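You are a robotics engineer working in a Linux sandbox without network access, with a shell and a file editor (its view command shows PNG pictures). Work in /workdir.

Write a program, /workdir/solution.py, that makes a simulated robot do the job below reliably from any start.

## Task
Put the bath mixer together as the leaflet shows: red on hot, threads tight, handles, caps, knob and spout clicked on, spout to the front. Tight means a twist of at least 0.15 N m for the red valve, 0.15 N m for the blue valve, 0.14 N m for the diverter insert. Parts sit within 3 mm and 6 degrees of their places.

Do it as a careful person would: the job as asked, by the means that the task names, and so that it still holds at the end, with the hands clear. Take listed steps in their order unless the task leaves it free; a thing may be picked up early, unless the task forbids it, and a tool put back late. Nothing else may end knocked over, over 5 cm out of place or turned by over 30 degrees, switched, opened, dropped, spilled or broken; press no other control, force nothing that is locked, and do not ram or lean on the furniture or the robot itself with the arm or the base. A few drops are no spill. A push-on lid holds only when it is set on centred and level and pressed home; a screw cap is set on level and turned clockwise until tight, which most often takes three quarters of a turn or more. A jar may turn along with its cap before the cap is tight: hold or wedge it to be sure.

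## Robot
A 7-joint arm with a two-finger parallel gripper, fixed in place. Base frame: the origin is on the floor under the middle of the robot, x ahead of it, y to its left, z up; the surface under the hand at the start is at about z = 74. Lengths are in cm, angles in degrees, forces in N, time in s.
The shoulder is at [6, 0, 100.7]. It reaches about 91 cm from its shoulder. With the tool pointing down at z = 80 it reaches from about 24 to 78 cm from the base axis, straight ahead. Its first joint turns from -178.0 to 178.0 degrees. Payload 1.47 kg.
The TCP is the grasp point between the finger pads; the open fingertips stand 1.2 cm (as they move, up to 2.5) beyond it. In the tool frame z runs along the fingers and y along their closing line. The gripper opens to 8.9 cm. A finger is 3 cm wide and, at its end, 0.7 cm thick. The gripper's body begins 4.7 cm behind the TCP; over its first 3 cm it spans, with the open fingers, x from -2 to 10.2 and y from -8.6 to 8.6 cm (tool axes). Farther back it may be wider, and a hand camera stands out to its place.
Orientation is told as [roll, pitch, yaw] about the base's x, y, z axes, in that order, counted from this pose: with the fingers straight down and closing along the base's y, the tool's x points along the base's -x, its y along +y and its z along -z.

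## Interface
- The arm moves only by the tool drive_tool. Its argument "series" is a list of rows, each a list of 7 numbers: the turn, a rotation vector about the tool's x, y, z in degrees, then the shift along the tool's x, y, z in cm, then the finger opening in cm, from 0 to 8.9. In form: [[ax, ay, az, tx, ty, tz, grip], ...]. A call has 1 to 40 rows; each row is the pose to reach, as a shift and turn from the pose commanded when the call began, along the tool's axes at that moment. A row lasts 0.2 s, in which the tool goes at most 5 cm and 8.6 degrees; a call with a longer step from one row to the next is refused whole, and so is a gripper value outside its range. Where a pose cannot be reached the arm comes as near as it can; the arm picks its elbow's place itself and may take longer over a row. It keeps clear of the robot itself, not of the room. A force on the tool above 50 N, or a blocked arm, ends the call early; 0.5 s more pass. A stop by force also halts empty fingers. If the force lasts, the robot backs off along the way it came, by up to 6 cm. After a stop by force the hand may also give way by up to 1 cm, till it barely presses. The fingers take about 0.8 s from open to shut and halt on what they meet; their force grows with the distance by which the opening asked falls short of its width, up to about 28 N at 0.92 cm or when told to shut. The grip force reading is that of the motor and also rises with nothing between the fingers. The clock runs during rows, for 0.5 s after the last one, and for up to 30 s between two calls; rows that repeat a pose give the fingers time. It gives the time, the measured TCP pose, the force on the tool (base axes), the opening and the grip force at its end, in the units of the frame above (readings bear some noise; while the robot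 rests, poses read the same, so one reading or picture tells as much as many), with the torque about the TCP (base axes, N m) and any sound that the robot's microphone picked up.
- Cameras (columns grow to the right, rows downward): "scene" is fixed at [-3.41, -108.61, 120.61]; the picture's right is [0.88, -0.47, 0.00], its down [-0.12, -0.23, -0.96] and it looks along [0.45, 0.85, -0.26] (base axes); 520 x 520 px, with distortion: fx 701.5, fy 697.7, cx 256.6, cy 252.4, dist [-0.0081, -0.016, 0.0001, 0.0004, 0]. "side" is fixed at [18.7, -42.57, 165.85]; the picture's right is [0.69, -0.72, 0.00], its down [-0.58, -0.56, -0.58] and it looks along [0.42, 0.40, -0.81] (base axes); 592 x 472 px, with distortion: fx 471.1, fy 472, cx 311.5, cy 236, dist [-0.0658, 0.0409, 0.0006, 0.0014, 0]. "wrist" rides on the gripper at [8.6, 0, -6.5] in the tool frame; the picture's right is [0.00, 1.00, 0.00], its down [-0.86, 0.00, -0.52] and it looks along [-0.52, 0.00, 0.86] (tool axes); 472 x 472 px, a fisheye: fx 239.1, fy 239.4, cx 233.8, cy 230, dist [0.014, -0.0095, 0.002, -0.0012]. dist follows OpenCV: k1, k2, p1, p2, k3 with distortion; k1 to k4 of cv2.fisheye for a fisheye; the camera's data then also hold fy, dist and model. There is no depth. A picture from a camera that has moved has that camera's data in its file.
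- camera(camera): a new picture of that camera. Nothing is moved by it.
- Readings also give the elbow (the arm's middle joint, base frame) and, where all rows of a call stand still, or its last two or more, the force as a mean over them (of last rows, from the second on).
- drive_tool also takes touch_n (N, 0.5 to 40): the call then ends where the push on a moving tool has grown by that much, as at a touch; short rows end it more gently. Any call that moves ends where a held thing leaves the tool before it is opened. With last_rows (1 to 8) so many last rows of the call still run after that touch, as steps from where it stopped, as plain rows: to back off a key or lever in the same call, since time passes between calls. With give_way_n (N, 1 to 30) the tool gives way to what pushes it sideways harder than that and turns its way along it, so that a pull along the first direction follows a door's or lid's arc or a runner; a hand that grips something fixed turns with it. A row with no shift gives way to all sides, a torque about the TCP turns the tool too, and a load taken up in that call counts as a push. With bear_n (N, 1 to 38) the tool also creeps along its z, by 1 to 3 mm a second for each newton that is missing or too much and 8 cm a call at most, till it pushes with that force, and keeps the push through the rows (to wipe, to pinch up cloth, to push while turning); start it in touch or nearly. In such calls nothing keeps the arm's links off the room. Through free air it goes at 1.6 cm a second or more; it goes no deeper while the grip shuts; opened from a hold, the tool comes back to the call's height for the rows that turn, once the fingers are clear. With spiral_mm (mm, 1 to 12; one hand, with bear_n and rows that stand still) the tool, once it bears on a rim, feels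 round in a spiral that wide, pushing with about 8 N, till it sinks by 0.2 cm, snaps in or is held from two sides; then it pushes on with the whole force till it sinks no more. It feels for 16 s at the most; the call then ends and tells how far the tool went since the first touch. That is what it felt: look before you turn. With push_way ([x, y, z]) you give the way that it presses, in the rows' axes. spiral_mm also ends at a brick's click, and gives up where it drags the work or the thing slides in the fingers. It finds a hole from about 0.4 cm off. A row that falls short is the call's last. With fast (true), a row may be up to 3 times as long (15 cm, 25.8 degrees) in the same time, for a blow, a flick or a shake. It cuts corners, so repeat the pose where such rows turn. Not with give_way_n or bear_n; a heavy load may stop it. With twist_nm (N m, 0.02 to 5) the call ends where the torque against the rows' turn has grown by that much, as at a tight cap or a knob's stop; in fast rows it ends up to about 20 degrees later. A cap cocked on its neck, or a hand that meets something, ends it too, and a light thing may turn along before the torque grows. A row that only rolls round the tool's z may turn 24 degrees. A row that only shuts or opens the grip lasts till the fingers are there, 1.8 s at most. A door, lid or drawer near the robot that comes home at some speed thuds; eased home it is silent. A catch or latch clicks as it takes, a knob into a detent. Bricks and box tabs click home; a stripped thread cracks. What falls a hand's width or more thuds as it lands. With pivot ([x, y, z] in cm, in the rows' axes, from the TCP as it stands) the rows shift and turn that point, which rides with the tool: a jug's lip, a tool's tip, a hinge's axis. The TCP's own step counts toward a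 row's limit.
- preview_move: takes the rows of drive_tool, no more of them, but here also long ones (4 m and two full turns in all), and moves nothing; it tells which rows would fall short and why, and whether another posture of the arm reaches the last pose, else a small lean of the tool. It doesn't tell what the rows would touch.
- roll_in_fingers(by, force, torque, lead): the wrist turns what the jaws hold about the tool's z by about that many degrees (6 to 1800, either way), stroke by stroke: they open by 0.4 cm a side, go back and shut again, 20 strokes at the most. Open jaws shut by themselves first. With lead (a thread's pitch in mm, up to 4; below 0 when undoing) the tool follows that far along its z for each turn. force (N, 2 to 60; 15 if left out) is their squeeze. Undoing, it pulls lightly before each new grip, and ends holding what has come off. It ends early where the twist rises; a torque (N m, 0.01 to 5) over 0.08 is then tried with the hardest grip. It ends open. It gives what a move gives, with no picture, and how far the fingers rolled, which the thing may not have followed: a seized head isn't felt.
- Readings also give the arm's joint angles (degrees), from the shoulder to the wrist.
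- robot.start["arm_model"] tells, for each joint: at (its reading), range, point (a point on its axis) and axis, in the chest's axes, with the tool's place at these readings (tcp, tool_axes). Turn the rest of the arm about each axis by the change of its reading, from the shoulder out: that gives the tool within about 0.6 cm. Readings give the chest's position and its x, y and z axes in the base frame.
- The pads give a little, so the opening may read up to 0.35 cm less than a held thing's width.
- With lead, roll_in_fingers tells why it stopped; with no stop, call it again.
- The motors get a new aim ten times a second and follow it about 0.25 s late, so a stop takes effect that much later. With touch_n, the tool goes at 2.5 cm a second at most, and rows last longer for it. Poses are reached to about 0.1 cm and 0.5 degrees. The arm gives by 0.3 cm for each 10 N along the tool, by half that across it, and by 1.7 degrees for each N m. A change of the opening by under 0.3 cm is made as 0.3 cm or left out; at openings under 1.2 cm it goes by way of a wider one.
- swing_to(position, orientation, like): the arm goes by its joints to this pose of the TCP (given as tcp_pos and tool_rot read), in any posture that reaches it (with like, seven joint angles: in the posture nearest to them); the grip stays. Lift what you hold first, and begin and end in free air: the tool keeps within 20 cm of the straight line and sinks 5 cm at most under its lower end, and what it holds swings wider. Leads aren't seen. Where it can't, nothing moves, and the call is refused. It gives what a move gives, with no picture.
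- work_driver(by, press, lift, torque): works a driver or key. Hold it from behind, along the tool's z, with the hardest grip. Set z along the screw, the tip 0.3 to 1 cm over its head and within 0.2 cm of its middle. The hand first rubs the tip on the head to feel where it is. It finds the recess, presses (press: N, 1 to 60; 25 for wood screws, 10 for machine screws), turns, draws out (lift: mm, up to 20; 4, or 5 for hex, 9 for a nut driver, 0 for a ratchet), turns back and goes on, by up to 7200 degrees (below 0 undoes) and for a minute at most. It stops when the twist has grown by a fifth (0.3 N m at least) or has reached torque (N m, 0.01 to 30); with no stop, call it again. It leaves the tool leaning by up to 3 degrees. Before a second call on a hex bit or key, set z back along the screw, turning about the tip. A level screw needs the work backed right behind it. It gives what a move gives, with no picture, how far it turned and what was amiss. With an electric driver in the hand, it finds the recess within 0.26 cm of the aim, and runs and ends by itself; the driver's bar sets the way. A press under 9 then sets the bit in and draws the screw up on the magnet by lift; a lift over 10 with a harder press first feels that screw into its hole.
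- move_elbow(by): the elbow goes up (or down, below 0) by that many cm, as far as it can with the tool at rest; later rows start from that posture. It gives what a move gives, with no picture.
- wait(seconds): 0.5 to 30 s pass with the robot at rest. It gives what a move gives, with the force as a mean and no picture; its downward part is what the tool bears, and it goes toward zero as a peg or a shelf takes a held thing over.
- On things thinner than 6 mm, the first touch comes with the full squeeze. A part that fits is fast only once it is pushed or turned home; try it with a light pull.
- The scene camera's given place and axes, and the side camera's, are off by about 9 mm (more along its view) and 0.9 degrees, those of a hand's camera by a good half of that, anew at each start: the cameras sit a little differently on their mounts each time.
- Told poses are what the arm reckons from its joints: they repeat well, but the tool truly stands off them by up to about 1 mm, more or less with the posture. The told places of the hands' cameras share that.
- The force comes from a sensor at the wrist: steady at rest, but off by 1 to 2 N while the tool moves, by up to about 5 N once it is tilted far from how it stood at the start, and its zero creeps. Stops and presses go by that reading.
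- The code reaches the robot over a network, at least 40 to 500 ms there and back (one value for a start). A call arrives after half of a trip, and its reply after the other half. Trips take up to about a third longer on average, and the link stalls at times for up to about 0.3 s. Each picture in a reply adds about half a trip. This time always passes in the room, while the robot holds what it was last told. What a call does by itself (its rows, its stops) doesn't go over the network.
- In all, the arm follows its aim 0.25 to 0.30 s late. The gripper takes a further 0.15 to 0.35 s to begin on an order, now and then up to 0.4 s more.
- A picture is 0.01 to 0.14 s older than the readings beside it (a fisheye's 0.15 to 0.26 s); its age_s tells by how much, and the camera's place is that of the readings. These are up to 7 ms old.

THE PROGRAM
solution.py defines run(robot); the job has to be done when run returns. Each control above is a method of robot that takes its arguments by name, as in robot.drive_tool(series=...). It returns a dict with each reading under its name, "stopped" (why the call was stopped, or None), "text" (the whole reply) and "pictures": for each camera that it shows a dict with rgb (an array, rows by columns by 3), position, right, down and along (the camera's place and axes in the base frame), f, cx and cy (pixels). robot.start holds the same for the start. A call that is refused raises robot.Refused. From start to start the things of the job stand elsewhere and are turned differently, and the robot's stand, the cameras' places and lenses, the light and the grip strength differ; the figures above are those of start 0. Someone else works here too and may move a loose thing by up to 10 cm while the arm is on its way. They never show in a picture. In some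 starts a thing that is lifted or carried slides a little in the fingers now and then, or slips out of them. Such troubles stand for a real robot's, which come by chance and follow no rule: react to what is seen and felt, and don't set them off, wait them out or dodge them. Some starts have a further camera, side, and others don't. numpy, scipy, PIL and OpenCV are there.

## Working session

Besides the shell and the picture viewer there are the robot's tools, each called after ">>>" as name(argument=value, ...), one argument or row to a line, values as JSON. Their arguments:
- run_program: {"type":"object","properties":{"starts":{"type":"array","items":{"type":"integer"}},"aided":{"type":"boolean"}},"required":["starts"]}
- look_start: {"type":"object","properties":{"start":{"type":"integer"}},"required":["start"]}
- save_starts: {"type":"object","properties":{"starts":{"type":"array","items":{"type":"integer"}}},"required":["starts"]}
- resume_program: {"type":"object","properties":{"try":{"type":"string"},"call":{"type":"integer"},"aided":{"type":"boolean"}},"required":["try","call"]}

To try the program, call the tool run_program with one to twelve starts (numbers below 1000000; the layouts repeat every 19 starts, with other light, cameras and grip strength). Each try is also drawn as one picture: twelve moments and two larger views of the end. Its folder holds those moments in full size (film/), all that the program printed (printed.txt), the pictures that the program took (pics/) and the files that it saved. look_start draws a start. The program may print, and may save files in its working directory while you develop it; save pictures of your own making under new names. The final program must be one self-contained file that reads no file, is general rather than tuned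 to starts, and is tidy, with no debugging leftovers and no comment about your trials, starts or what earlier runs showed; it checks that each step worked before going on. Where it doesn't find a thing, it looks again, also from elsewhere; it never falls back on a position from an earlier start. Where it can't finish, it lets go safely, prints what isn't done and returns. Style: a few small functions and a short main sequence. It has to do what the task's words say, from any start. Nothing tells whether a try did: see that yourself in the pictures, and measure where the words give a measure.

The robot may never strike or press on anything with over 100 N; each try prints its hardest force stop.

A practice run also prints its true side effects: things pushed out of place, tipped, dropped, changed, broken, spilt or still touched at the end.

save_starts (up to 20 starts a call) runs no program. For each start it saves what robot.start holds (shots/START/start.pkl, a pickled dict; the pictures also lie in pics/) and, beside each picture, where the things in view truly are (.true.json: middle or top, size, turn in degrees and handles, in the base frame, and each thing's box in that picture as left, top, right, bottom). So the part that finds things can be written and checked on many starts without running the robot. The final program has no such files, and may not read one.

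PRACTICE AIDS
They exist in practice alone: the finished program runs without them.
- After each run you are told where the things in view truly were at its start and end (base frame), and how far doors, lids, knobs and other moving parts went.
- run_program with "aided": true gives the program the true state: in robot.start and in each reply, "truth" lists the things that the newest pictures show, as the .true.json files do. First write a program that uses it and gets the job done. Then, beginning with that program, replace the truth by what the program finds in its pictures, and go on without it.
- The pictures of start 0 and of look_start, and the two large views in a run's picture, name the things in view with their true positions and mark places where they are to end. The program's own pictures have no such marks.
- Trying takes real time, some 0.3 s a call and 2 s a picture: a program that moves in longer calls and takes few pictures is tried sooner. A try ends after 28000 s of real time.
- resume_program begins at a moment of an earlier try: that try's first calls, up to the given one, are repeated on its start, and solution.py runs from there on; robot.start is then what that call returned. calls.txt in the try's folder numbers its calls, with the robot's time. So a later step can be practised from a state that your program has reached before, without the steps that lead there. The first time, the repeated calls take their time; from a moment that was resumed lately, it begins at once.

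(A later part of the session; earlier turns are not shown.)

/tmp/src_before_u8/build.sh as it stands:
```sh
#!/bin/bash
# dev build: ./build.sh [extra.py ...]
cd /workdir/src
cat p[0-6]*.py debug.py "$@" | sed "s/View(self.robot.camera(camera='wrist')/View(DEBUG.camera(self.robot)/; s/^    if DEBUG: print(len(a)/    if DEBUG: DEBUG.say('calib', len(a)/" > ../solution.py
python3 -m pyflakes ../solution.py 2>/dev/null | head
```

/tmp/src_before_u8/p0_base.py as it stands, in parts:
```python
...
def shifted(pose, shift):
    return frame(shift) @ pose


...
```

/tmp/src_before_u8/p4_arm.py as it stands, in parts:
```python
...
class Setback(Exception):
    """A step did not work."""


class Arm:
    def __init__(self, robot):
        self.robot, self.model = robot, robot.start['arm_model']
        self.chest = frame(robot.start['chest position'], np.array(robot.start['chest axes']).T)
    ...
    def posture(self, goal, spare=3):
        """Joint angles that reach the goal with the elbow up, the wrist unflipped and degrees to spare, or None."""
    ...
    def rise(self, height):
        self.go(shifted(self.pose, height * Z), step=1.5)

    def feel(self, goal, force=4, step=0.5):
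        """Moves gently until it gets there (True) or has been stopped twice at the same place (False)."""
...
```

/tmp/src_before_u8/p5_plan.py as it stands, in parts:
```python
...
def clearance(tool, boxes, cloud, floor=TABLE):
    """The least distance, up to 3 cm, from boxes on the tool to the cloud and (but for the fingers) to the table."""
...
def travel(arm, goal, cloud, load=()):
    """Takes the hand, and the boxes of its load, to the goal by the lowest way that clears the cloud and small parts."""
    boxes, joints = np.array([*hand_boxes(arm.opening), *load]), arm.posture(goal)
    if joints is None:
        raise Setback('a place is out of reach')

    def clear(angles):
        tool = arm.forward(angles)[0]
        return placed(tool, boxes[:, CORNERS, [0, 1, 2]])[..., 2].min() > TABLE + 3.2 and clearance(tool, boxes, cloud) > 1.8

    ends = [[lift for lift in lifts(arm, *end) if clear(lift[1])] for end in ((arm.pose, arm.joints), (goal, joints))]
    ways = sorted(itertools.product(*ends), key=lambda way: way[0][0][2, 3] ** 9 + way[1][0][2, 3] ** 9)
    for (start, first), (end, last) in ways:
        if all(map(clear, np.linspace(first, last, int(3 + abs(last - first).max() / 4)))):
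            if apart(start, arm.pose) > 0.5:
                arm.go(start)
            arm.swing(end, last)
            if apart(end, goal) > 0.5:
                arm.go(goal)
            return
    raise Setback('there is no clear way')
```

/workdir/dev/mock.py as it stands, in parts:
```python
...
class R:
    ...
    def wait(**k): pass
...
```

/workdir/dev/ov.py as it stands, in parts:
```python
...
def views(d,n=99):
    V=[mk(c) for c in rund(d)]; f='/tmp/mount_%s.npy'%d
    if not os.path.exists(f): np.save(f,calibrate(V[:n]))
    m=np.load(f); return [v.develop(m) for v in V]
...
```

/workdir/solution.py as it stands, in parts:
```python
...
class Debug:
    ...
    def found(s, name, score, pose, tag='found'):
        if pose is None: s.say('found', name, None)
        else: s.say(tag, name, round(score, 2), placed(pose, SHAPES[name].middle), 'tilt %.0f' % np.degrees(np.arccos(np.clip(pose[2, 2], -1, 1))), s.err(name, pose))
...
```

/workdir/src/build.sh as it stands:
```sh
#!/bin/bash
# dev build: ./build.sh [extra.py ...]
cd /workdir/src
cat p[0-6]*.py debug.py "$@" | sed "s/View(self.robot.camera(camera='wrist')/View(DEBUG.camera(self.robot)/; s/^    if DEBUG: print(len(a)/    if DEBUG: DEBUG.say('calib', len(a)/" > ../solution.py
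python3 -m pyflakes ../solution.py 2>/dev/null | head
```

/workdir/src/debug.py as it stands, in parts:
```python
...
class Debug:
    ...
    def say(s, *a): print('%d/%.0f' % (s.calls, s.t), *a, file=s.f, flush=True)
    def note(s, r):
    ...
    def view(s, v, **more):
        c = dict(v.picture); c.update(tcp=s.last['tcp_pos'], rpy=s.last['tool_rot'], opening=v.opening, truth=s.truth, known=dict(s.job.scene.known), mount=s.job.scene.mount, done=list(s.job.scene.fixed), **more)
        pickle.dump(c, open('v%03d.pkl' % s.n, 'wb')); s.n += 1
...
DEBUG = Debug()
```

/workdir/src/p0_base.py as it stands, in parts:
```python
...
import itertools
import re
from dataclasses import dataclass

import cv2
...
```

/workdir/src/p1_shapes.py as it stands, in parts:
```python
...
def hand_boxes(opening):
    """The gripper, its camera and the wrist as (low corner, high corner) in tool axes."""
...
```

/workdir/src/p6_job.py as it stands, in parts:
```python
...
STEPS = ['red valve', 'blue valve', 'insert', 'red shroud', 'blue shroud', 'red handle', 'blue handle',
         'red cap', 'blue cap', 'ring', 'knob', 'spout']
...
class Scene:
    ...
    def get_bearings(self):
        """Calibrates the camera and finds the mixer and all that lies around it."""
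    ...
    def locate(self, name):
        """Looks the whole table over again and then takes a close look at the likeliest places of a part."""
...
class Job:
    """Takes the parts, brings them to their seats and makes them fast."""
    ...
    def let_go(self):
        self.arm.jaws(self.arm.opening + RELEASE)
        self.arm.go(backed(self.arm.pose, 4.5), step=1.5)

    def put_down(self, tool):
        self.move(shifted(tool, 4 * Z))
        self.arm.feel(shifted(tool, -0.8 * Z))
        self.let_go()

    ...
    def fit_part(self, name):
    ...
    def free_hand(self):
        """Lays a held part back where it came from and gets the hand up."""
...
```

```bash
cd /workdir/src; cat p6_job.py debug.py; cat ../lg.sh
```

```text
# ---------------------------------------------------------------- the job

STEPS = ['red valve', 'blue valve', 'insert', 'red shroud', 'blue shroud', 'red handle', 'blue handle',
         'red cap', 'blue cap', 'ring', 'knob', 'spout']
LOOKOUTS = [(34, -14, -20, 20), (44, -34, 10, 25), (67, -33, -15, 25), (72, -11, 20, 30), (50, 0, -25, 15),
            (72, 11, -20, 30), (66, 33, 15, 25), (44, 34, -10, 25), (34, 14, 20, 20)]
ROUND_MIXER = [(130, -15), (100, 35), (50, 0), (0, 40), (-50, 0), (-100, 35), (-130, -15)]
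PRESS = {'thread': (0, 0), 'loose': (6, 0), 'click': (47, 6)}
ROUND_PART = [(120, 0), (40, 15), (-40, 15), (-120, 0)]


def settled(name, pose):
    return min(abs(tilt_of(pose) - tilt) for tilt in THINGS[name].tilts) < 0.5


class Scene:
    """What is known about the table, and the ways to learn more."""

    def __init__(self, arm):
        self.arm, self.known, self.fixed, self.mount, self.hot = arm, {}, ['mixer'], np.eye(4), 1

    def others(self, name):
        return {other: pose for other, pose in self.known.items() if other != name}

    def cloud(self, without=None):
        return cloud_of(self.others(without))

    def seat(self, name, height=0):
        seat = THINGS[name].seat
        return self.known['mixer'] @ frame(seat[:3, 3] * [1, self.hot, 1] + height * Z, seat[:3, :3])

    def seated(self, name):
        thing, pose, seat = THINGS[name], self.known[name], self.seat(name, THINGS[name].start / 2)
        askew = abs(wrap(bearing(pose[:3, 0]) - bearing(seat[:3, 0]), thing.repeat or 1))
        return apart(pose, seat) < 0.8 and tilt_of(pose) < 7 and askew < 8

    def fixtures(self, name):
        holder = [self.known['spout holder'] @ HOLDER_SEAT] if name == 'spout' and 'spout holder' in self.known else []
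        return holder + [self.seat(name, THINGS[name].start / 2)]

    def look_from(self, goals):
        """Pictures from those of the tool poses that the hand can get to."""
        views, cloud = [], self.cloud()
        self.arm.jaws(8.9)
        for goal in goals:
            if self.arm.posture(goal) is not None and clearance(goal, hand_boxes(8.9), cloud) > 2:
                travel(self.arm, goal, cloud)
                self.arm.note(self.arm.robot.wait(seconds=0.5))
                views.append(self.arm.view())
        return views

    def tour(self):
        order = LOOKOUTS[::-1] if self.arm.pose[1, 3] > 0 else LOOKOUTS
        return self.look_from([frame((x, y, 97)) @ pointing(outward(np.array([x, y, 0])) + yaw, lean)
                               for x, y, yaw, lean in order])

    def look_at(self, point, angles, distance):
        """Pictures of a point from all round, from farther off where there is no room."""
        goals, cloud = [], self.cloud()
        for yaw, lean in angles[::1 if self.arm.joints[6] < 0 else -1]:
            tools = [frame(point) @ pointing(outward(point) + yaw, lean + more) @ frame(-CAMERA - (distance + far) * SIGHT)
                     for far in (0, 4, 8, 12) for more in (0, 15, -15)]
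            goals += [tool for tool in tools if clearance(tool, hand_boxes(8.9), cloud) > 2.5
                      and self.arm.posture(tool) is not None][:1]
        return self.look_from(goals)

    def get_bearings(self):
        """Calibrates the camera and finds the mixer and all that lies around it."""
        views = self.tour()
        self.mount = calibrate(views)
        self.known = find_all([view.develop(self.mount) for view in views], {}, {}, ['mixer', 'leaflet'])
        if 'mixer' not in self.known:
            raise Setback('the mixer was not found')
        close = self.look_at(placed(self.known['mixer'], 6 * Z), ROUND_MIXER, 25)
        self.mount = calibrate(views + close)
        views = [view.develop(self.mount) for view in views + close]
        mixer = fit(close, SHAPES['mixer'], self.known['mixer'], [.3, .3, 0, 0, 0, 1])[1]
        if DEBUG: DEBUG.say('mixer', mixer[:3, 3], bearing(mixer[:3, 0]), 'mount', self.mount[:3, 3], turn_vector(self.mount[:3, :3]), len(close))
        self.hot, self.known = hot_side(views, mixer), find_all(views, {'mixer': mixer}, {})

    def inspect(self, name, pose):
        """Looks closely at a part that seems to be at the pose. Returns (score, pose)."""
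        self.known[name] = pose
        views = self.look_at(placed(pose, SHAPES[name].middle), ROUND_PART, 21 if name == 'spout' else 17)
        del self.known[name]
        for view in views:
            view.develop(self.mount).shade(self.known)
        return examine(views, name, pose, self.known, self.fixtures(name)) if views else (0, pose)

    def locate(self, name):
        """Looks the whole table over again and then takes a close look at the likeliest places of a part."""
        views, last = [view.develop(self.mount) for view in self.tour()], self.known.get(name)
        self.known = find_all(views, {fixed: self.known[fixed] for fixed in self.fixed}, self.others(name))
        guesses = [fit(views, SHAPES[name], pose, LOOSE / 4) for pose in (last, self.known.pop(name, None)) if pose is not None]
        for view in views:
            view.shade(self.known)
        guesses += suspects(views, name, self.known) + in_fixtures(views, THINGS[name], self.fixtures(name))
        found = [(0, None)]
        for _, pose in best_of(guesses, 3):
            if DEBUG: DEBUG.found(name, _, pose, 'guess')
            if max(score for score, _ in found) < 0.6:
                found.append(self.inspect(name, pose))
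        self.accept(name, *max(found, key=lambda fitted: fitted[0]))

    def accept(self, name, score, pose):
        if score < 0.35:
            raise Setback('it was not found')
        self.known[name] = pose

    def spot(self, name, slack=0):
        """Corrects a part's pose by a picture from where the hand is, if it is off by more than the slack."""
        view, thing, before = self.arm.view().develop(self.mount), THINGS[name], self.known[name]
        swing = 3 * (thing.repeat > 0 or before[2, 2] ** 2 < 0.9)
        score, pose = fit([view], thing.shape, before, [.25, .25, 0, 0, 0, swing])
        if DEBUG: DEBUG.spotted(name, score, pose, before)
        moved = np.linalg.norm(placed(pose - before, thing.shape.middle))
        if score < 0.25 or moved > 0.8:
            raise Setback('it is not where it was seen')
        if moved > slack:
            self.known[name] = pose


class Job:
    """Takes the parts, brings them to their seats and makes them fast."""

    def __init__(self, robot):
        self.arm = Arm(robot)
        self.scene = Scene(self.arm)
        self.load, self.origin = [], None

    def move(self, goal):
        travel(self.arm, goal, self.scene.cloud(), self.load if self.arm.held else [])

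    def way_on(self, name):
        """The best plan for taking a part straight to its seat."""
        thing, cloud, seat = THINGS[name], self.scene.cloud(name), self.scene.seat(name, THINGS[name].start)
        goals = [(0, seat @ spun(angle)) for angle in range(0, 360, thing.repeat or 15)]
        around = cloud[np.linalg.norm((cloud - seat[:3, 3])[:, :2], axis=1) > 2.8]
        return plan(self.arm, thing.shape, grips(thing, self.scene.known[name], thing.holds, thing.low), goals, cloud, around)

    def way_aside(self, name):
        """The best plan for laying a part down again where and how it is easier to take."""
        thing, cloud, pose = THINGS[name], self.scene.cloud(name), self.scene.known[name]
        goals = ways_to_lie(name, pose, roomy_spot(cloud, pose[:3, 3]))
        ways = grips(thing, pose, thing.holds, -99) + grips(thing, pose, thing.grabs, -99, 3)
        way = plan(self.arm, thing.shape, ways, goals, cloud, cloud)
        if way.cost > 9 and name != 'spout':
            way = plan(self.arm, thing.shape, ways + grips(thing, pose, pinches(thing), -99, 5), goals, cloud, cloud)
        return way

    def pick(self, name, way, slack=0):
        """Takes a part, whose width may be off by the slack. Returns its pose in the tool's frame."""
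        arm, known = self.arm, self.scene.known
        known[name] = way.pose
        if DEBUG: DEBUG.plan('plan', way.cost, way.pose @ way.grip, way.opening, way.goal @ way.grip)
        arm.jaws(way.opening)
        self.move(backed(way.pose @ way.grip, 5))
        self.scene.spot(name)
        arm.go(backed(known[name] @ way.grip, 3.5))
        if not arm.feel(known[name] @ way.grip):
            raise Setback('something is in the way of the fingers')
        self.scene.spot(name, 0.4)
        arm.jaws(0)
        if abs(arm.opening - way.hold.width) > 0.4 + slack:
            arm.jaws(way.opening)
            raise Setback('the fingers did not get it')
        arm.held, arm.snaps, self.origin = arm.opening, 0, arm.pose
        shift = np.linalg.inv(arm.pose)[:3, :3] @ (known.pop(name) @ way.grip - arm.pose)[:3, 3]
        carried = shifted(np.linalg.inv(way.grip), shift * [1, 0, 1])
        if DEBUG: DEBUG.hold(name, carried, 'gripped')
        cloud = placed(carried, SHAPES[name].cloud)
        self.load = [(cloud.min(0), cloud.max(0))]
        arm.rise(4)
        return carried

    def seen_in_hand(self, name, carried, hold):
        """How a tube truly hangs in the fingers."""
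        view, pose = self.arm.view().develop(self.scene.mount), self.arm.pose @ carried
        score, pose = fit([view], SHAPES[name], pose, [.15, 0, .3, 0, 3, 3], axes=pose @ hold.pose)
        if DEBUG: DEBUG.spotted(name, score, pose, self.arm.pose @ carried)
        if score < 0.25:
            raise Setback('it has turned in the fingers')
        return np.linalg.inv(self.arm.pose) @ pose

    def let_go(self):
        self.arm.jaws(self.arm.opening + RELEASE)
        self.arm.go(backed(self.arm.pose, 4.5), step=1.5)

    def put_down(self, tool):
        self.move(shifted(tool, 4 * Z))
        self.arm.feel(shifted(tool, -0.8 * Z))
        self.let_go()

    def set_on(self, name, way):
        """Takes a part, fits it into its seat and lets go."""
        arm, thing, carried = self.arm, THINGS[name], self.pick(name, way)
        depth = thing.entry - thing.start
        over = shifted(way.goal, (depth + 1.5) * Z)
        self.move(over @ np.linalg.inv(carried))
        if DEBUG: DEBUG.hold(name, carried, 'above')
        if name == 'spout':
            carried = self.seen_in_hand(name, carried, way.hold)
            arm.go(over @ np.linalg.inv(carried))
        tool = way.goal @ np.linalg.inv(carried)
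        missed = arm.feel(shifted(tool, -0.9 * Z))
        if DEBUG: DEBUG.hold(name, carried, 'touched', way.goal)
        if arm.pose[2, 3] > tool[2, 3] + np.clip(depth / 2, 0.25, 0.7):
            arm.drive(np.zeros((3, 6)), bear_n=12, spiral_mm=4, push_way=(-arm.pose[2, :3]).tolist())
            missed = arm.feel(shifted(arm.pose, -1.5 * Z))
            if DEBUG: DEBUG.hold(name, carried, 'spiralled', way.goal)
        if missed or arm.pose[2, 3] > tool[2, 3] + 0.85:
            raise Setback('it would not go on')
        self.let_go()
        self.scene.known[name] = way.goal

    def lay_aside(self, name, way):
        if way.grip is None:
            raise Setback('the hand cannot get at it')
        self.put_down(way.goal @ np.linalg.inv(self.pick(name, way, way.hold.width / 6)))
        self.scene.accept(name, *self.scene.inspect(name, way.goal))

    def effort(self, name, known):
        """The cost of taking a part at all if things stood as given."""
        now, self.scene.known = self.scene.known, known
        cost = self.way_on(name).cost
        cost = cost if cost < 12 else self.way_aside(name).cost
        self.scene.known = now
        return cost

    def make_room(self, name):
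        """Moves a part away from the mixer if the parts that go on before it would hem it in."""
        known = self.scene.known
        if name in known and apart(known[name], known['mixer']) < 18:
            if self.effort(name, {**known, **{other: self.scene.seat(other) for other in STEPS[:STEPS.index(name)]}}) > 12:
                self.lay_aside(name, self.way_aside(name))

    def obstacle(self, name):
        """The loose part that keeps the hand from this one."""
        known = self.scene.known
        near = sorted(set(STEPS) & set(known) - {name, *self.scene.fixed}, key=lambda other: apart(known[other], known[name]))
        return next((other for other in near[:2] if self.effort(name, self.scene.others(other)) < np.inf), name)

    def bring(self, name):
        """Gets a part onto its seat, by way of a better place on the table if need be."""
        known = self.scene.known
        if name not in known:
            raise Setback('it was not found')
        if tilt_of(known[name]) > 1 and abs(tilt_of(known[name]) - THINGS[name].tilts[0]) > 1:
            self.scene.accept(name, *self.scene.inspect(name, known[name]))
        for _ in range(5):
            if self.scene.seated(name):
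                return
            way = self.way_on(name)
            direct = way.cost < 26 if name == 'spout' else way.cost < 12 and settled(name, known[name])
            aside = Plan() if direct else self.way_aside(name)
            if aside.grip is not None:
                self.lay_aside(name, aside)
            elif way.grip is not None:
                return self.set_on(name, way)
            else:
                obstacle = self.obstacle(name)
                self.lay_aside(obstacle, self.way_aside(obstacle))
        raise Setback('it cannot be taken the right way round')

    def screw(self, name):
        arm, thing = self.arm, THINGS[name]
        tool = self.scene.seat(name, thing.start + thing.holds[0].pose[2, 3] - .7 + finger_reach(2.6)) @ pointing(0)
        arm.jaws(4.2)
        self.move(shifted(tool, 4 * Z))
        if not arm.feel(tool):
            raise Setback('something is in the way of the fingers')
        for _ in range(4):
            arm.note(arm.robot.roll_in_fingers(by=1800, force=20, torque=0.3, lead=2))
            twist = re.search(r'about (\d+\.\d+) N m', arm.stopped)
            tight = 'torque asked for' in arm.stopped or (twist and float(twist[1]) > 0.2)
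            if tight:
                break
        arm.jaws(4.2)
        arm.rise(5)
        if not tight:
            raise Setback('its thread did not come tight')

    def square(self, name):
        """Turns a part on its seat to the way it should face, by shutting the fingers on it."""
        arm, thing, cloud, seat = self.arm, THINGS[name], self.scene.cloud(name), self.scene.seat(name, THINGS[name].start)
        around = cloud[np.linalg.norm((cloud - seat[:3, 3])[:, :2], axis=1) > 2.8]
        way = plan(arm, thing.shape, grips(thing, seat, thing.holds, thing.low), [(0, seat)], around, around)
        if way.grip is not None:
            arm.jaws(way.opening)
            self.move(backed(way.pose @ way.grip, 4))
            if arm.feel(way.pose @ way.grip):
                arm.jaws(0)
                if DEBUG: DEBUG.say('square', arm.opening, arm.force, DEBUG.last['torque'])
            self.let_go()

    def press(self, name):
        """Feels whether a part is at its height, and presses it until it clicks if it is of that kind."""
        arm, thing, cloud = self.arm, THINGS[name], self.scene.cloud(name)
        top = np.array([-2.7 * (name == 'spout'), 0, thing.shape.cloud[:, 2].max() + finger_reach(thing.rim)])
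        tools = [frame(placed(self.scene.seat(name), top)) @ pointing(yaw) for yaw in (0, 90, -90, 45, -45)]
        around = cloud[np.linalg.norm((cloud - tools[0][:3, 3])[:, :2], axis=1) > 2.8]
        costs = [awkwardness(arm, tool, thing.rim, around) for tool in tools]
        force, rocks = PRESS[thing.joint]
        arm.jaws(thing.rim)
        for index in np.argsort(costs)[:np.clip(np.isfinite(costs).sum(), 1, 3)]:
            tool = tools[index]
            self.move(shifted(tool, 2.5 * Z))
            if not arm.feel(shifted(tool, -0.9 * Z)):
                if DEBUG: DEBUG.say('top', round(arm.pose[2, 3] - tool[2, 3], 2), arm.snaps)
                arm.bear_down(force, self.scene.seat(name)[:3, :2] @ -top[:2] / 9.5, rocks)
                if DEBUG: DEBUG.say('press', arm.force, round(arm.pose[2, 3] - tool[2, 3], 2), arm.snaps)
            height = arm.pose[2, 3] - tool[2, 3]
            arm.rise(5.5)
            if DEBUG: DEBUG.true(name)
            if not -0.7 < height < 0.35:
                break
            if arm.snaps or thing.joint != 'click':
                return
        raise Setback('it is not home')

    def fit_part(self, name):
        self.bring(name)
        if THINGS[name].joint == 'thread':
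            self.screw(name)
        if THINGS[name].repeat:
            self.square(name)
        self.press(name)
        self.scene.known[name] = self.scene.seat(name)
        self.scene.fixed.append(name)

    def free_hand(self):
        """Lays a held part back where it came from and gets the hand up."""
        try:
            self.arm.rise(3)
            if self.arm.held:
                self.put_down(self.origin)
        except (Setback, self.arm.robot.Refused):
            self.arm.feel(shifted(self.arm.pose, -15 * Z * bool(self.arm.held)))
            self.let_go()
        self.arm.rise(3)

    def persist(self, step, name, tries):
        """Does a step on a part, looking for the part anew after each setback. Tells whether it worked."""
        for attempt in range(tries):
            try:
                if attempt:
                    self.scene.locate(name)
                step(name)
                return True
            except (Setback, self.arm.robot.Refused) as reason:
                print(f'{name}: {reason}')
                if DEBUG: DEBUG.say('!!!!', reason)
                self.free_hand()
        return False


def run(robot):
    job = Job(robot)
    if DEBUG: DEBUG.job = job
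    job.scene.get_bearings()
    for name in STEPS[1:]:
        job.persist(job.make_room, name, 2)
    for name in STEPS:
        if DEBUG: DEBUG.say('=====', name)
        if not job.persist(job.fit_part, name, 6):
            print('Not done:', ', '.join(STEPS[STEPS.index(name):]))
            break
    job.free_hand()


import pickle, sys, os, time as _time
np.set_printoptions(precision=2, suppress=True, linewidth=200)
NAMES = {'shroud': 'chrome shroud', 'ring': 'spout ring', 'knob': 'diverter knob', 'red cap': 'red index cap', 'blue cap': 'blue index cap', 'red handle': 'red cross handle', 'blue handle': 'blue cross handle', 'insert': 'diverter insert', 'spout': 'swan spout', 'red shroud': 'chrome shroud', 'blue shroud': 'chrome shroud'}
class Debug:
    def __init__(s):
        s.n = 0; s.calls = 0; s.t = 0; s.f = open('log.txt', 'w'); s.truth = []; s.t0 = None; s.job = None; s.seen = {}
    def say(s, *a): print('%d/%.0f' % (s.calls, s.t), *a, file=s.f, flush=True)
    def note(s, r):
        s.calls += 1; s.t = r['time']; s.last = r
        if s.t0 is None: s.t0 = s.t
        if s.calls > 1800 or s.t - s.t0 > 2600: raise KeyboardInterrupt('watchdog')
        st = (r['stopped'] or '')
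        ex = {k: v for k, v in r.items() if k not in ('stopped', 'mean force', 'text', 'time', 'tcp_pos', 'tool_rot', 'ft_force', 'torque', 'opening', 'gripper_force', 'joint angles', 'elbow', "joints allow a turn about the tool's z of", 'chest position', 'chest axes', 'truth', 'pictures', 'arm_model', 'stops so far')}
        ex = {k: v for k, v in ex.items() if not k.startswith('stopped')}
        if ex or (st and 'as much as was asked' not in st): s.say('   reply', r['tcp_pos'], r['ft_force'], r['opening'], '' if 'as much as was asked' in st else st[:70], ex)
        print(s.calls, s.t, r['tcp_pos'], r['tool_rot'], r['ft_force'], r['opening'], r['joint angles'], st[:60], file=open('trace.txt', 'a'))
    def camera(s, robot):
        r = robot.camera(camera='wrist'); s.truth = r.get('truth') or []; s.calls += 1
        for x in s.truth:
            k = x['name']; near = [y for y in s.seen.setdefault(k, []) if np.linalg.norm(np.subtract(y['centre'], x['centre'])) < .5]
            if not near:
                if len(s.seen[k]) > ('shroud' in k) and np.linalg.norm(np.subtract(x['centre'], s.last['tcp_pos'])) > 6.5 and x['centre'][2] < 82: s.say('   NEW PLACE', k, x['centre'], 'tilt', x['tilt'])
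                s.seen[k].append(x)
        return r
    def view(s, v, **more):
        c = dict(v.picture); c.update(tcp=s.last['tcp_pos'], rpy=s.last['tool_rot'], opening=v.opening, truth=s.truth, known=dict(s.job.scene.known), mount=s.job.scene.mount, done=list(s.job.scene.fixed), **more)
        pickle.dump(c, open('v%03d.pkl' % s.n, 'wb')); s.n += 1
    def err(s, name, pose):
        c = placed(pose, SHAPES[name].middle + (name == 'spout') * np.array([-.03, 0, .2])); T = [x for x in s.truth if x['name'] == NAMES.get(name, name)]
        if not T: return ''
        x = min(T, key=lambda x: np.linalg.norm(c - x['centre']))
        return 'true-est %s tilt %s yaw %s' % (x['centre'] - c, x['tilt'], x['yaw'])
    def found(s, name, score, pose, tag='found'):
        if pose is None: s.say('found', name, None)
        else: s.say(tag, name, round(score, 2), placed(pose, SHAPES[name].middle), 'tilt %.0f' % np.degrees(np.arccos(np.clip(pose[2, 2], -1, 1))), s.err(name, pose))
    def spotted(s, name, score, pose, old): s.say('spot v%d' % (s.n - 1), round(score, 2), 'moved', (pose - old)[:3, 3], s.err(name, pose))
    def hold(s, name, hold, tag, goal=None):
        a = s.job.arm; v = View(s.camera(a.robot)['pictures']['wrist'], a.pose, a.opening); s.view(v, hold=hold, name=name, tag=tag)
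        s.say(tag, 'v%d' % (s.n - 1), 'o', a.opening, s.err(name, a.pose @ hold), '' if goal is None else 'from goal %s' % (a.pose @ hold - goal)[:3, 3])
    def true(s, name):
        s.camera(s.job.arm.robot); s.say('true', [(x['centre'], x['yaw'], x['tilt']) for x in s.truth if x['name'] == NAMES.get(name, name)])
    def plan(s, tag, cost, pick, opening, put):
        f = lambda p: '%s yaw %.0f lean %.0f roll %.0f' % (p[:3, 3], bearing(p[:3, 1]) + 90, np.degrees(np.arcsin(p[2, 0])), np.degrees(np.arcsin(p[2, 1])))
        s.say(tag, round(cost, 2), f(pick), 'open', round(opening, 1), '->', f(put))
DEBUG = Debug()
#!/bin/bash
# lg.sh dir [from-regex] [n]
grep -v " found \| calib " /workdir/runs/$1/log.txt | sed "s/stopped in row [0-9]*: the force on the tool changed.*tool got//; s/'stopped in row [0-9]*': '[^']*',* *//" | grep -v "reply.* {}$" | sed 's/true-est/e/; s/  */ /g' | cut -c1-200 | awk -v p="${2:-.}" 'f||$0~p{f=1;print}' | head -${3:-400}
```

```bash
cd /workdir/src; cp -r ../src ../src_bak_$(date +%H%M); python3 - <<'E'
import re
def sub(f,a,b):
    s=open(f).read(); assert s.count(a)==1,(f,a,s.count(a)); open(f,'w').write(s.replace(a,b))
sub('p0_base.py','import re\n','import re\nfrom contextlib import suppress\n')
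sub('p4_arm.py','''    """A step did not work."""
''','''    """A step did not work."""


class NoWay(Setback):
    """The hand cannot get to a place, and has not moved."""
''')
sub('p5_plan.py',"raise Setback('a place is out of reach')","raise NoWay('a place is out of reach')")
sub('p5_plan.py',"raise Setback('there is no clear way')","raise NoWay('there is no clear way')")
sub('p6_job.py','''            if self.arm.posture(goal) is not None and clearance(goal, hand_boxes(8.9), cloud) > 2:
                travel(self.arm, goal, cloud)
                self.arm.note(self.arm.robot.wait(seconds=0.5))
                views.append(self.arm.view())
''','''            if clearance(goal, hand_boxes(8.9), cloud) > 2:
                with suppress(NoWay):
                    travel(self.arm, goal, cloud)
                    self.arm.note(self.arm.robot.wait(seconds=0.5))
                    views.append(self.arm.view())
''')
s=open('p6_job.py').read()
i=s.index('    def free_hand(self):')
s=s[:i]+'''    def free_hand(self):
        """Lays a held part back where it came from, or failing that right below, and gets the hand up."""
        arm = self.arm
        with suppress(Setback, arm.robot.Refused):
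            arm.rise(3)
            if arm.held:
                self.put_down(self.origin)
        with suppress(Setback, arm.robot.Refused):
            if arm.held:
                arm.feel(shifted(arm.pose, -15 * Z))
                self.let_go()
            arm.rise(3)

    def attempt(self, subject, *steps):
        """Tells whether the steps worked. Whatever makes one fail, it says so and frees the hand."""
        try:
            for step in steps:
                step(subject)
            return True
        except Exception as reason:
            print(f'{subject}: {reason}')
            if DEBUG: DEBUG.failed(reason)
            self.free_hand()
            return False

    def persist(self, step, name, tries):
        """Does a step on a part, looking for the part anew after each setback. Tells whether it worked."""
        return self.attempt(name, step) or any(self.attempt(name, self.scene.locate, step) for _ in range(tries - 1))


def run(robot):
    job, left = Job(robot), list(STEPS)
    if DEBUG: DEBUG.job = job
    if any(job.attempt('mixer', job.scene.get_bearings) for _ in range(3)):
        for name in left[1:]:
            job.persist(job.make_room, name, 2)
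        while left and job.persist(job.fit_part, left[0], 6):
            left.pop(0)
    job.free_hand()
    print('Not done: ' + ', '.join(left) if left else 'The mixer is put together.')
'''
s=s.replace('''    def fit_part(self, name):
''','''    def fit_part(self, name):
        if DEBUG: DEBUG.say('=====', name)
''')
s=s.replace('''    def get_bearings(self):
        """Calibrates the camera and finds the mixer and all that lies around it."""
''','''    def get_bearings(self, _):
        """Calibrates the camera and finds the mixer and all that lies around it."""
''')
open('p6_job.py','w').write(s)
sub('debug.py','''    def true(s, name):''','''    def failed(s, reason):
        import traceback
        s.say('!!!!', repr(reason))
        if not isinstance(reason, Setback): s.say(traceback.format_exc())
    def true(s, name):''')
E
grep -n "get_bearings" -r ../dev/*.py | head
```

```text
(no output)
```

```bash
cd /workdir/src; python3 - <<'E'
def sub(f,a,b):
    s=open(f).read(); assert s.count(a)==1,(f,a,s.count(a)); open(f,'w').write(s.replace(a,b))
sub('p0_base.py','from contextlib import suppress','from contextlib import contextmanager, suppress')
sub('p6_job.py','get_bearings(self, _)','get_bearings(self)')
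s=open('p6_job.py').read()
i=s.index('    def attempt(self, subject, *steps):')
s=s[:i]+'''    @contextmanager
    def guarded(self, subject):
        """Whatever makes the enclosed steps fail, this says so, frees the hand and goes on after them."""
        try:
            yield
        except Exception as reason:
            print(f'{subject}: {reason}')
            if DEBUG: DEBUG.failed(reason)
            self.free_hand()

    def survey(self, tries):
        """Tells whether the mixer could be found."""
        for _ in range(tries):
            with self.guarded('mixer'):
                self.scene.get_bearings()
                return True
        return False

    def persist(self, step, name, tries):
        """Does a step on a part, looking for the part anew after each setback. Tells whether it worked."""
        for attempt in range(tries):
            with self.guarded(name):
                if attempt:
                    self.scene.locate(name)
                step(name)
                return True
        return False


def run(robot):
    job, left = Job(robot), list(STEPS)
    if DEBUG: DEBUG.job = job
    if job.survey(3):
        for name in left[1:]:
            job.persist(job.make_room, name, 2)
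        while left and job.persist(job.fit_part, left[0], 6):
            left.pop(0)
    job.free_hand()
    print('Not done: ' + ', '.join(left) if left else 'The mixer is put together.')
'''
open('p6_job.py','w').write(s)
E
./build.sh; python3 -c "
import ast;ast.parse(open('/workdir/solution.py').read())"; ls /workdir/runs | tail -5; df -h /workdir | tail -1; free -m
```

```text
032_start64
033_start47
033_start61
033_start63
033_start64
/dev/vda        252G  7.1G   75G   9% /
               total        used        free      shared  buff/cache   available
Mem:            3984         323        3734          13         103        3661
Swap:              0           0           0
```

>>> run_program(
  starts=[80,84,85,88,89,76,77],
  aided=true,
)

```text
start 80: the program ran to its end; ended at 1416 s after 587 calls; force stops 0; side effects: none; picture: runs/034_start80/film.png
truly, at the start (base frame, cm): chrome shroud middle [73.6, 1.2, 75.1], turned 21.0 degrees; chrome shroud middle [72.2, 16.2, 75.1], turned 138.0 degrees; spout ring middle [41.6, -17.4, 74.5], turned -175.0 degrees; red valve middle [68.4, 38.1, 75.2], turned 96.0 degrees; blue valve middle [44.9, 4.8, 75.2], turned -44.0 degrees; red cross handle middle [48.9, -35.6, 75.3], turned 27.0 degrees; blue cross handle middle [63.0, -35.4, 75.3], turned -58.0 degrees; red index cap middle [51.5, -1.1, 74.8], turned -99.0 degrees; blue index cap middle [51.3, -9.1, 74.8], turned 88.0 degrees; diverter insert middle [54.0, -1.7, 75.4], turned -172.0 degrees; diverter knob middle [50.5, 24.8, 75.2], turned 2.0 degrees; swan spout middle [59.4, -13.2, 77.1], turned -114.0 degrees; spout holder middle [59.0, -21.0, 76.9], turned -90.0 degrees
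truly, at the end (base frame, cm): chrome shroud middle [62.0, -8.4, 83.9], turned -54.0 degrees; chrome shroud middle [62.0, 6.6, 83.9], turned 122.0 degrees; spout ring middle [62.0, -0.9, 82.3], turned -130.0 degrees; red valve middle [62.0, 6.5, 83.9], turned 150.0 degrees; blue valve middle [62.0, -8.5, 83.9], turned 162.0 degrees; red cross handle middle [62.0, 6.5, 86.5], turned -180.0 degrees; blue cross handle middle [62.0, -8.5, 86.5], turned -90.0 degrees; red index cap middle [62.0, 6.5, 88.1], turned -171.0 degrees; blue index cap middle [62.0, -8.5, 88.1], turned 28.0 degrees; diverter insert middle [66.6, -1.0, 83.6], turned 135.0 degrees; diverter knob middle [66.6, -1.0, 85.6], turned -89.0 degrees; swan spout middle [58.0, -1.0, 86.5], turned -90.0 degrees; spout holder middle [59.0, -21.1, 76.9], turned -91.0 degrees; valve holder middle [59.0, 19.0, 75.2], turned -90.0 degrees; leaflet middle [90.7, -7.0, 87.3], turned -85.0 degrees
red valve: it is not where it was seen
The mixer is put together.

start 84: the program ran to its end; ended at 1458 s after 689 calls; force stops 1, the hardest at 50 N; side effects: none; picture: runs/034_start84/film.png
truly, at the start (base frame, cm): chrome shroud middle [66.4, 16.6, 75.1], turned 164.0 degrees; chrome shroud middle [57.3, 21.6, 75.1], turned -129.0 degrees; spout ring middle [78.8, -12.4, 74.5], turned -161.0 degrees; red valve middle [77.6, 6.2, 75.2], turned 42.0 degrees; blue valve middle [47.5, 21.3, 75.2], turned -62.0 degrees; red cross handle middle [58.5, -43.2, 75.3], turned -90.0 degrees; blue cross handle middle [78.2, -36.1, 75.3], turned -92.0 degrees; red index cap middle [53.9, -19.0, 74.8], turned -87.0 degrees; blue index cap middle [48.8, -22.6, 74.8], turned 18.0 degrees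; diverter insert middle [49.9, -5.1, 75.2], turned 60.0 degrees; diverter knob middle [54.2, 32.0, 75.2], turned -70.0 degrees; swan spout middle [65.6, -30.5, 80.5], turned -102.0 degrees; spout holder middle [65.7, -30.5, 76.9], turned -102.0 degrees; valve holder middle [64.0, 9.0, 75.2], turned -90.0 degrees
truly, at the end (base frame, cm): chrome shroud middle [67.0, -18.4, 83.9], turned 90.0 degrees; chrome shroud middle [66.9, -3.5, 83.9], turned -129.0 degrees; spout ring middle [66.9, -10.9, 82.3], turned 132.0 degrees; red valve middle [67.0, -3.5, 83.9], turned -135.0 degrees; blue valve middle [67.0, -18.5, 83.9], turned 164.0 degrees; red cross handle middle [67.0, -3.5, 86.5], turned -90.0 degrees; blue cross handle middle [67.0, -18.5, 86.5], turned -180.0 degrees; red index cap middle [67.0, -3.5, 88.1], turned -118.0 degrees; blue index cap middle [67.0, -18.5, 88.1], turned 18.0 degrees; diverter insert middle [71.6, -11.0, 83.6], turned -178.0 degrees; diverter knob middle [71.6, -11.0, 85.6], turned -88.0 degrees; swan spout middle [63.0, -10.9, 86.5], turned -90.0 degrees; spout holder middle [65.4, -30.5, 76.9], turned -102.0 degrees; valve holder middle [64.0, 9.0, 75.2], turned -90.0 degrees; leaflet middle [95.6, -12.6, 87.3], turned -98.0 degrees
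ring: it slipped out of the fingers
spout: it would not go on
The mixer is put together.

start 85: the program ran to its end; ended at 1178 s after 467 calls; force stops 0; side effects: none; picture: runs/034_start85/film.png
truly, at the start (base frame, cm): chrome shroud middle [77.7, 27.0, 75.1], turned 25.0 degrees; chrome shroud middle [61.1, 38.6, 75.1], turned 38.0 degrees; spout ring middle [40.4, 18.0, 74.5], turned -45.0 degrees; red valve middle [77.8, 16.8, 75.2], turned -33.0 degrees; blue valve middle [41.4, 3.2, 75.2], turned 126.0 degrees; red cross handle middle [51.1, -35.9, 75.3], turned 168.0 degrees; blue cross handle middle [64.2, -30.1, 75.3], turned -65.0 degrees; red index cap middle [46.7, -6.8, 74.8], turned -105.0 degrees; blue index cap middle [52.0, -11.6, 74.8], turned -78.0 degrees; diverter insert middle [47.0, 2.5, 75.2], turned -118.0 degrees; diverter knob middle [51.8, 35.6, 75.2], turned -164.0 degrees; swan spout middle [59.5, -20.6, 78.5], turned 6.0 degrees; spout holder middle [59.0, -21.1, 76.9], turned -90.0 degrees
truly, at the end (base frame, cm): chrome shroud middle [62.0, -8.5, 83.9], turned 10.0 degrees; chrome shroud middle [62.0, 6.6, 83.9], turned 39.0 degrees; spout ring middle [62.0, -0.9, 82.3], turned 0.0 degrees; red valve middle [62.0, 6.5, 83.9], turned 180.0 degrees; blue valve middle [62.0, -8.5, 83.9], turned 165.0 degrees; red cross handle middle [62.0, 6.5, 86.5], turned -180.0 degrees; blue cross handle middle [62.0, -8.5, 86.5], turned -90.0 degrees; red index cap middle [62.0, 6.5, 88.1], turned -105.0 degrees; blue index cap middle [62.0, -8.5, 88.1], turned -138.0 degrees; diverter insert middle [66.6, -1.0, 83.6], turned -178.0 degrees; diverter knob middle [66.6, -1.0, 85.6], turned -168.0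 degrees; swan spout middle [58.0, -1.0, 86.5], turned -90.0 degrees; spout holder middle [59.0, -21.1, 76.9], turned -90.0 degrees; valve holder middle [59.0, 19.0, 75.2], turned -90.0 degrees; leaflet middle [87.6, -10.3, 87.3], turned -93.0 degrees
The mixer is put together.

start 88: the program ran to its end; ended at 1205 s after 516 calls; force stops 0; side effects: none; picture: runs/034_start88/film.png
truly, at the start (base frame, cm): chrome shroud middle [40.2, 13.5, 75.1], turned -87.0 degrees; chrome shroud middle [46.0, 21.2, 75.1], turned -57.0 degrees; spout ring middle [42.7, -13.0, 74.5], turned 70.0 degrees; red valve middle [67.6, 31.9, 75.2], turned 153.0 degrees; blue valve middle [48.0, 7.9, 75.2], turned -27.0 degrees; red cross handle middle [46.1, -26.2, 75.3], turned -168.0 degrees; blue cross handle middle [68.3, -29.1, 75.3], turned -84.0 degrees; red index cap middle [51.9, -3.4, 74.8], turned 137.0 degrees; blue index cap middle [51.8, -12.0, 74.8], turned 76.0 degrees; diverter insert middle [74.5, 19.3, 75.2], turned -44.0 degrees; diverter knob middle [46.9, 27.0, 75.2], turned -180.0 degrees; swan spout middle [59.3, -19.8, 78.6], turned 2.0 degrees; valve holder middle [59.0, 19.0, 75.2], turned -90.0 degrees
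truly, at the end (base frame, cm): chrome shroud middle [62.1, 6.5, 83.9], turned -88.0 degrees; chrome shroud middle [62.0, -8.5, 83.9], turned -102.0 degrees; spout ring middle [62.0, -1.0, 82.3], turned 120.0 degrees; red valve middle [62.0, 6.5, 83.9], turned 165.0 degrees; blue valve middle [62.0, -8.5, 83.9], turned 165.0 degrees; red cross handle middle [62.0, 6.5, 86.5], turned -90.0 degrees; blue cross handle middle [62.0, -8.5, 86.5], turned -89.0 degrees; red index cap middle [62.0, 6.5, 88.1], turned 61.0 degrees; blue index cap middle [62.0, -8.5, 88.1], turned -119.0 degrees; diverter insert middle [66.6, -1.0, 83.6], turned -180.0 degrees; diverter knob middle [66.6, -1.0, 85.6], turned 180.0 degrees; swan spout middle [58.0, -1.0, 86.5], turned -90.0 degrees; spout holder middle [59.0, -21.0, 76.9], turned -90.0 degrees; valve holder middle [59.0, 19.0, 75.2], turned -90.0 degrees; leaflet middle [88.5, -12.2, 87.3], turned -74.0 degrees
blue cap: it is not where it was seen
The mixer is put together.

start 89: the program ran to its end; ended at 1184 s after 516 calls; force stops 0; side effects: none; picture: runs/034_start89/film.png
truly, at the start (base frame, cm): chrome shroud middle [74.8, 28.8, 75.1], turned 47.0 degrees; chrome shroud middle [55.9, 32.9, 75.1], turned -172.0 degrees; spout ring middle [45.2, -0.1, 74.5], turned -143.0 degrees; red valve middle [71.0, -1.1, 75.2], turned 71.0 degrees; blue valve middle [74.4, 18.2, 75.2], turned 98.0 degrees; red cross handle middle [49.2, -17.6, 75.3], turned -80.0 degrees; blue cross handle middle [69.7, -29.7, 75.3], turned 153.0 degrees; red index cap middle [52.8, 8.7, 74.8], turned -30.0 degrees; blue index cap middle [48.6, -9.7, 74.8], turned 77.0 degrees; diverter insert middle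 [71.2, 9.2, 75.2], turned -76.0 degrees; diverter knob middle [42.7, 36.6, 75.2], turned -70.0 degrees; swan spout middle [67.7, -14.7, 80.5], turned -57.0 degrees; valve holder middle [59.0, 24.0, 75.2], turned -90.0 degrees
truly, at the end (base frame, cm): chrome shroud middle [62.0, 11.5, 83.9], turned 30.0 degrees; chrome shroud middle [62.0, -3.5, 83.9], turned -173.0 degrees; spout ring middle [61.9, 4.0, 82.3], turned -98.0 degrees; red valve middle [62.0, 11.5, 83.9], turned 160.0 degrees; blue valve middle [62.0, -3.5, 83.9], turned -135.0 degrees; red cross handle middle [62.0, 11.5, 86.5], turned -90.0 degrees; blue cross handle middle [62.0, -3.5, 86.5], turned 89.0 degrees; red index cap middle [62.0, 11.5, 88.1], turned -99.0 degrees; blue index cap middle [62.0, -3.5, 88.1], turned 78.0 degrees; diverter insert middle [66.6, 4.0, 83.6], turned 132.0 degrees; diverter knob middle [66.6, 4.0, 85.6], turned -71.0 degrees; swan spout middle [58.0, 4.0, 86.5], turned -90.0 degrees; valve holder middle [59.0, 24.0, 75.2], turned -90.0 degrees; spout holder middle [67.8, -14.6, 76.9], turned -56.0 degrees; leaflet middle [90.6, 9.4, 87.3], turned -94.0 degrees
The mixer is put together.

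start 76: the program ran to its end; ended at 915 s after 372 calls; force stops 0; side effects: none; picture: runs/034_start76/film.png
truly, at the start (base frame, cm): chrome shroud middle [73.5, 36.2, 75.1], turned 170.0 degrees; chrome shroud middle [65.9, 29.5, 75.1], turned -47.0 degrees; spout ring middle [41.0, 30.5, 74.5], turned -169.0 degrees; red valve middle [48.6, 27.7, 75.2], turned 149.0 degrees; blue valve middle [46.9, -7.7, 75.2], turned -137.0 degrees; red cross handle middle [47.5, -33.0, 75.3], turned 48.0 degrees; blue cross handle middle [64.7, -34.5, 75.3], turned -135.0 degrees; red index cap middle [53.6, -4.8, 74.8], turned -36.0 degrees; blue index cap middle [54.7, -20.6, 74.8], turned -38.0 degrees; diverter insert middle [64.5, -14.6, 75.2], turned 154.0 degrees; diverter knob middle [45.6, 37.8, 75.2], turned 153.0 degrees; swan spout middle [66.1, -23.4, 80.5], turned -103.0 degrees; spout holder middle [66.3, -23.5, 76.9], turned -103.0 degrees
truly, at the end (base frame, cm): chrome shroud middle [73.5, 36.2, 75.1], turned 170.0 degrees; chrome shroud middle [65.9, 29.5, 75.1], turned -47.0 degrees; spout ring middle [41.0, 30.5, 74.5], turned -169.0 degrees; red valve middle [62.0, 6.5, 83.9], turned 165.0 degrees; blue valve middle [62.0, -8.5, 83.9], turned -150.0 degrees; red cross handle middle [47.5, -33.0, 75.3], turned 48.0 degrees; blue cross handle middle [64.7, -34.5, 75.3], turned -135.0 degrees; red index cap middle [53.6, -4.8, 74.8], turned -36.0 degrees; blue index cap middle [54.7, -20.6, 74.8], turned -38.0 degrees; diverter insert middle [64.5, -17.1, 75.2], turned -160.0 degrees; diverter knob middle [45.6, 37.8, 75.2], turned 153.0 degrees; swan spout middle [66.1, -23.4, 80.5], turned -103.0 degrees; spout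 holder middle [66.3, -23.5, 76.9], turned -103.0 degrees; leaflet middle [88.5, 5.2, 87.3], turned -84.0 degrees
insert: it slipped out of the fingers
insert: the hand cannot get at it
insert: the hand cannot get at it
insert: the hand cannot get at it
insert: the hand cannot get at it
insert: the hand cannot get at it
Not done: insert, red shroud, blue shroud, red handle, blue handle, red cap, blue cap, ring, knob, spout

start 77: the program ran to its end; ended at 1569 s after 870 calls; force stops 0; side effects: pressed on black table with the arm or base; picture: runs/034_start77/film.png
truly, at the start (base frame, cm): chrome shroud middle [45.1, 18.3, 75.1], turned -48.0 degrees; chrome shroud middle [62.7, 31.8, 75.1], turned 178.0 degrees; spout ring middle [76.8, 17.7, 74.5], turned -141.0 degrees; red valve middle [77.7, 5.0, 75.2], turned -90.0 degrees; blue valve middle [77.3, -8.0, 75.2], turned 168.0 degrees; red cross handle middle [42.2, -36.6, 75.3], turned -82.0 degrees; blue cross handle middle [55.2, -42.7, 75.3], turned -84.0 degrees; red index cap middle [45.0, -13.6, 74.8], turned 173.0 degrees; blue index cap middle [51.4, -26.3, 74.8], turned -102.0 degrees; diverter insert middle [64.7, 5.4, 75.2], turned -19.0 degrees; diverter knob middle [51.4, -5.9, 75.2], turned -9.0 degrees; swan spout middle [64.6, -30.4, 80.5], turned -83.0 degrees
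truly, at the end (base frame, cm): chrome shroud middle [62.0, -18.4, 83.9], turned -62.0 degrees; chrome shroud middle [62.0, -3.5, 83.9], turned 177.0 degrees; spout ring middle [62.0, -11.0, 82.3], turned 69.0 degrees; red valve middle [62.0, -3.5, 83.9], turned 77.0 degrees; blue valve middle [62.0, -18.5, 83.9], turned 166.0 degrees; red cross handle middle [62.0, -3.5, 86.5], turned -91.0 degrees; blue cross handle middle [62.0, -18.5, 86.5], turned -91.0 degrees; red index cap middle [62.0, -3.5, 88.1], turned 173.0 degrees; blue index cap middle [62.0, -18.5, 88.1], turned -102.0 degrees; diverter insert middle [66.6, -11.0, 83.6], turned 27.0 degrees; diverter knob middle [66.6, -11.0, 85.6], turned -71.0 degrees; swan spout middle [58.0, -11.1, 86.5], turned -89.0 degrees; valve holder middle [53.1, 5.9, 75.2], turned -68.0 degrees; spout holder middle [64.7, -30.4, 76.9], turned -83.0 degrees; leaflet middle [94.0, -4.1, 87.3], turned -94.0 degrees
solution.py:1441: RuntimeWarning: invalid value encountered in arcsin
  f = lambda p: '%s yaw %.0f lean %.0f roll %.0f' % (p[:3, 3], bearing(p[:3, 1]) + 90, np.degrees(np.arcsin(p[2, 0])), np.degrees(np.arcsin(p[2, 1])))
solution.py:1141: UserWarning: Gimbal lock detected. Setting third angle to zero since it is not possible to uniquely determine all angles.
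  travel(self.arm, goal, self.scene.cloud(), self.load if self.arm.held else [])
blue valve: it would not go on
blue valve: it would not go on
blue valve: it would not go on
blue valve: it would not go on
blue valve: it would not go on
The mixer is put together.
```

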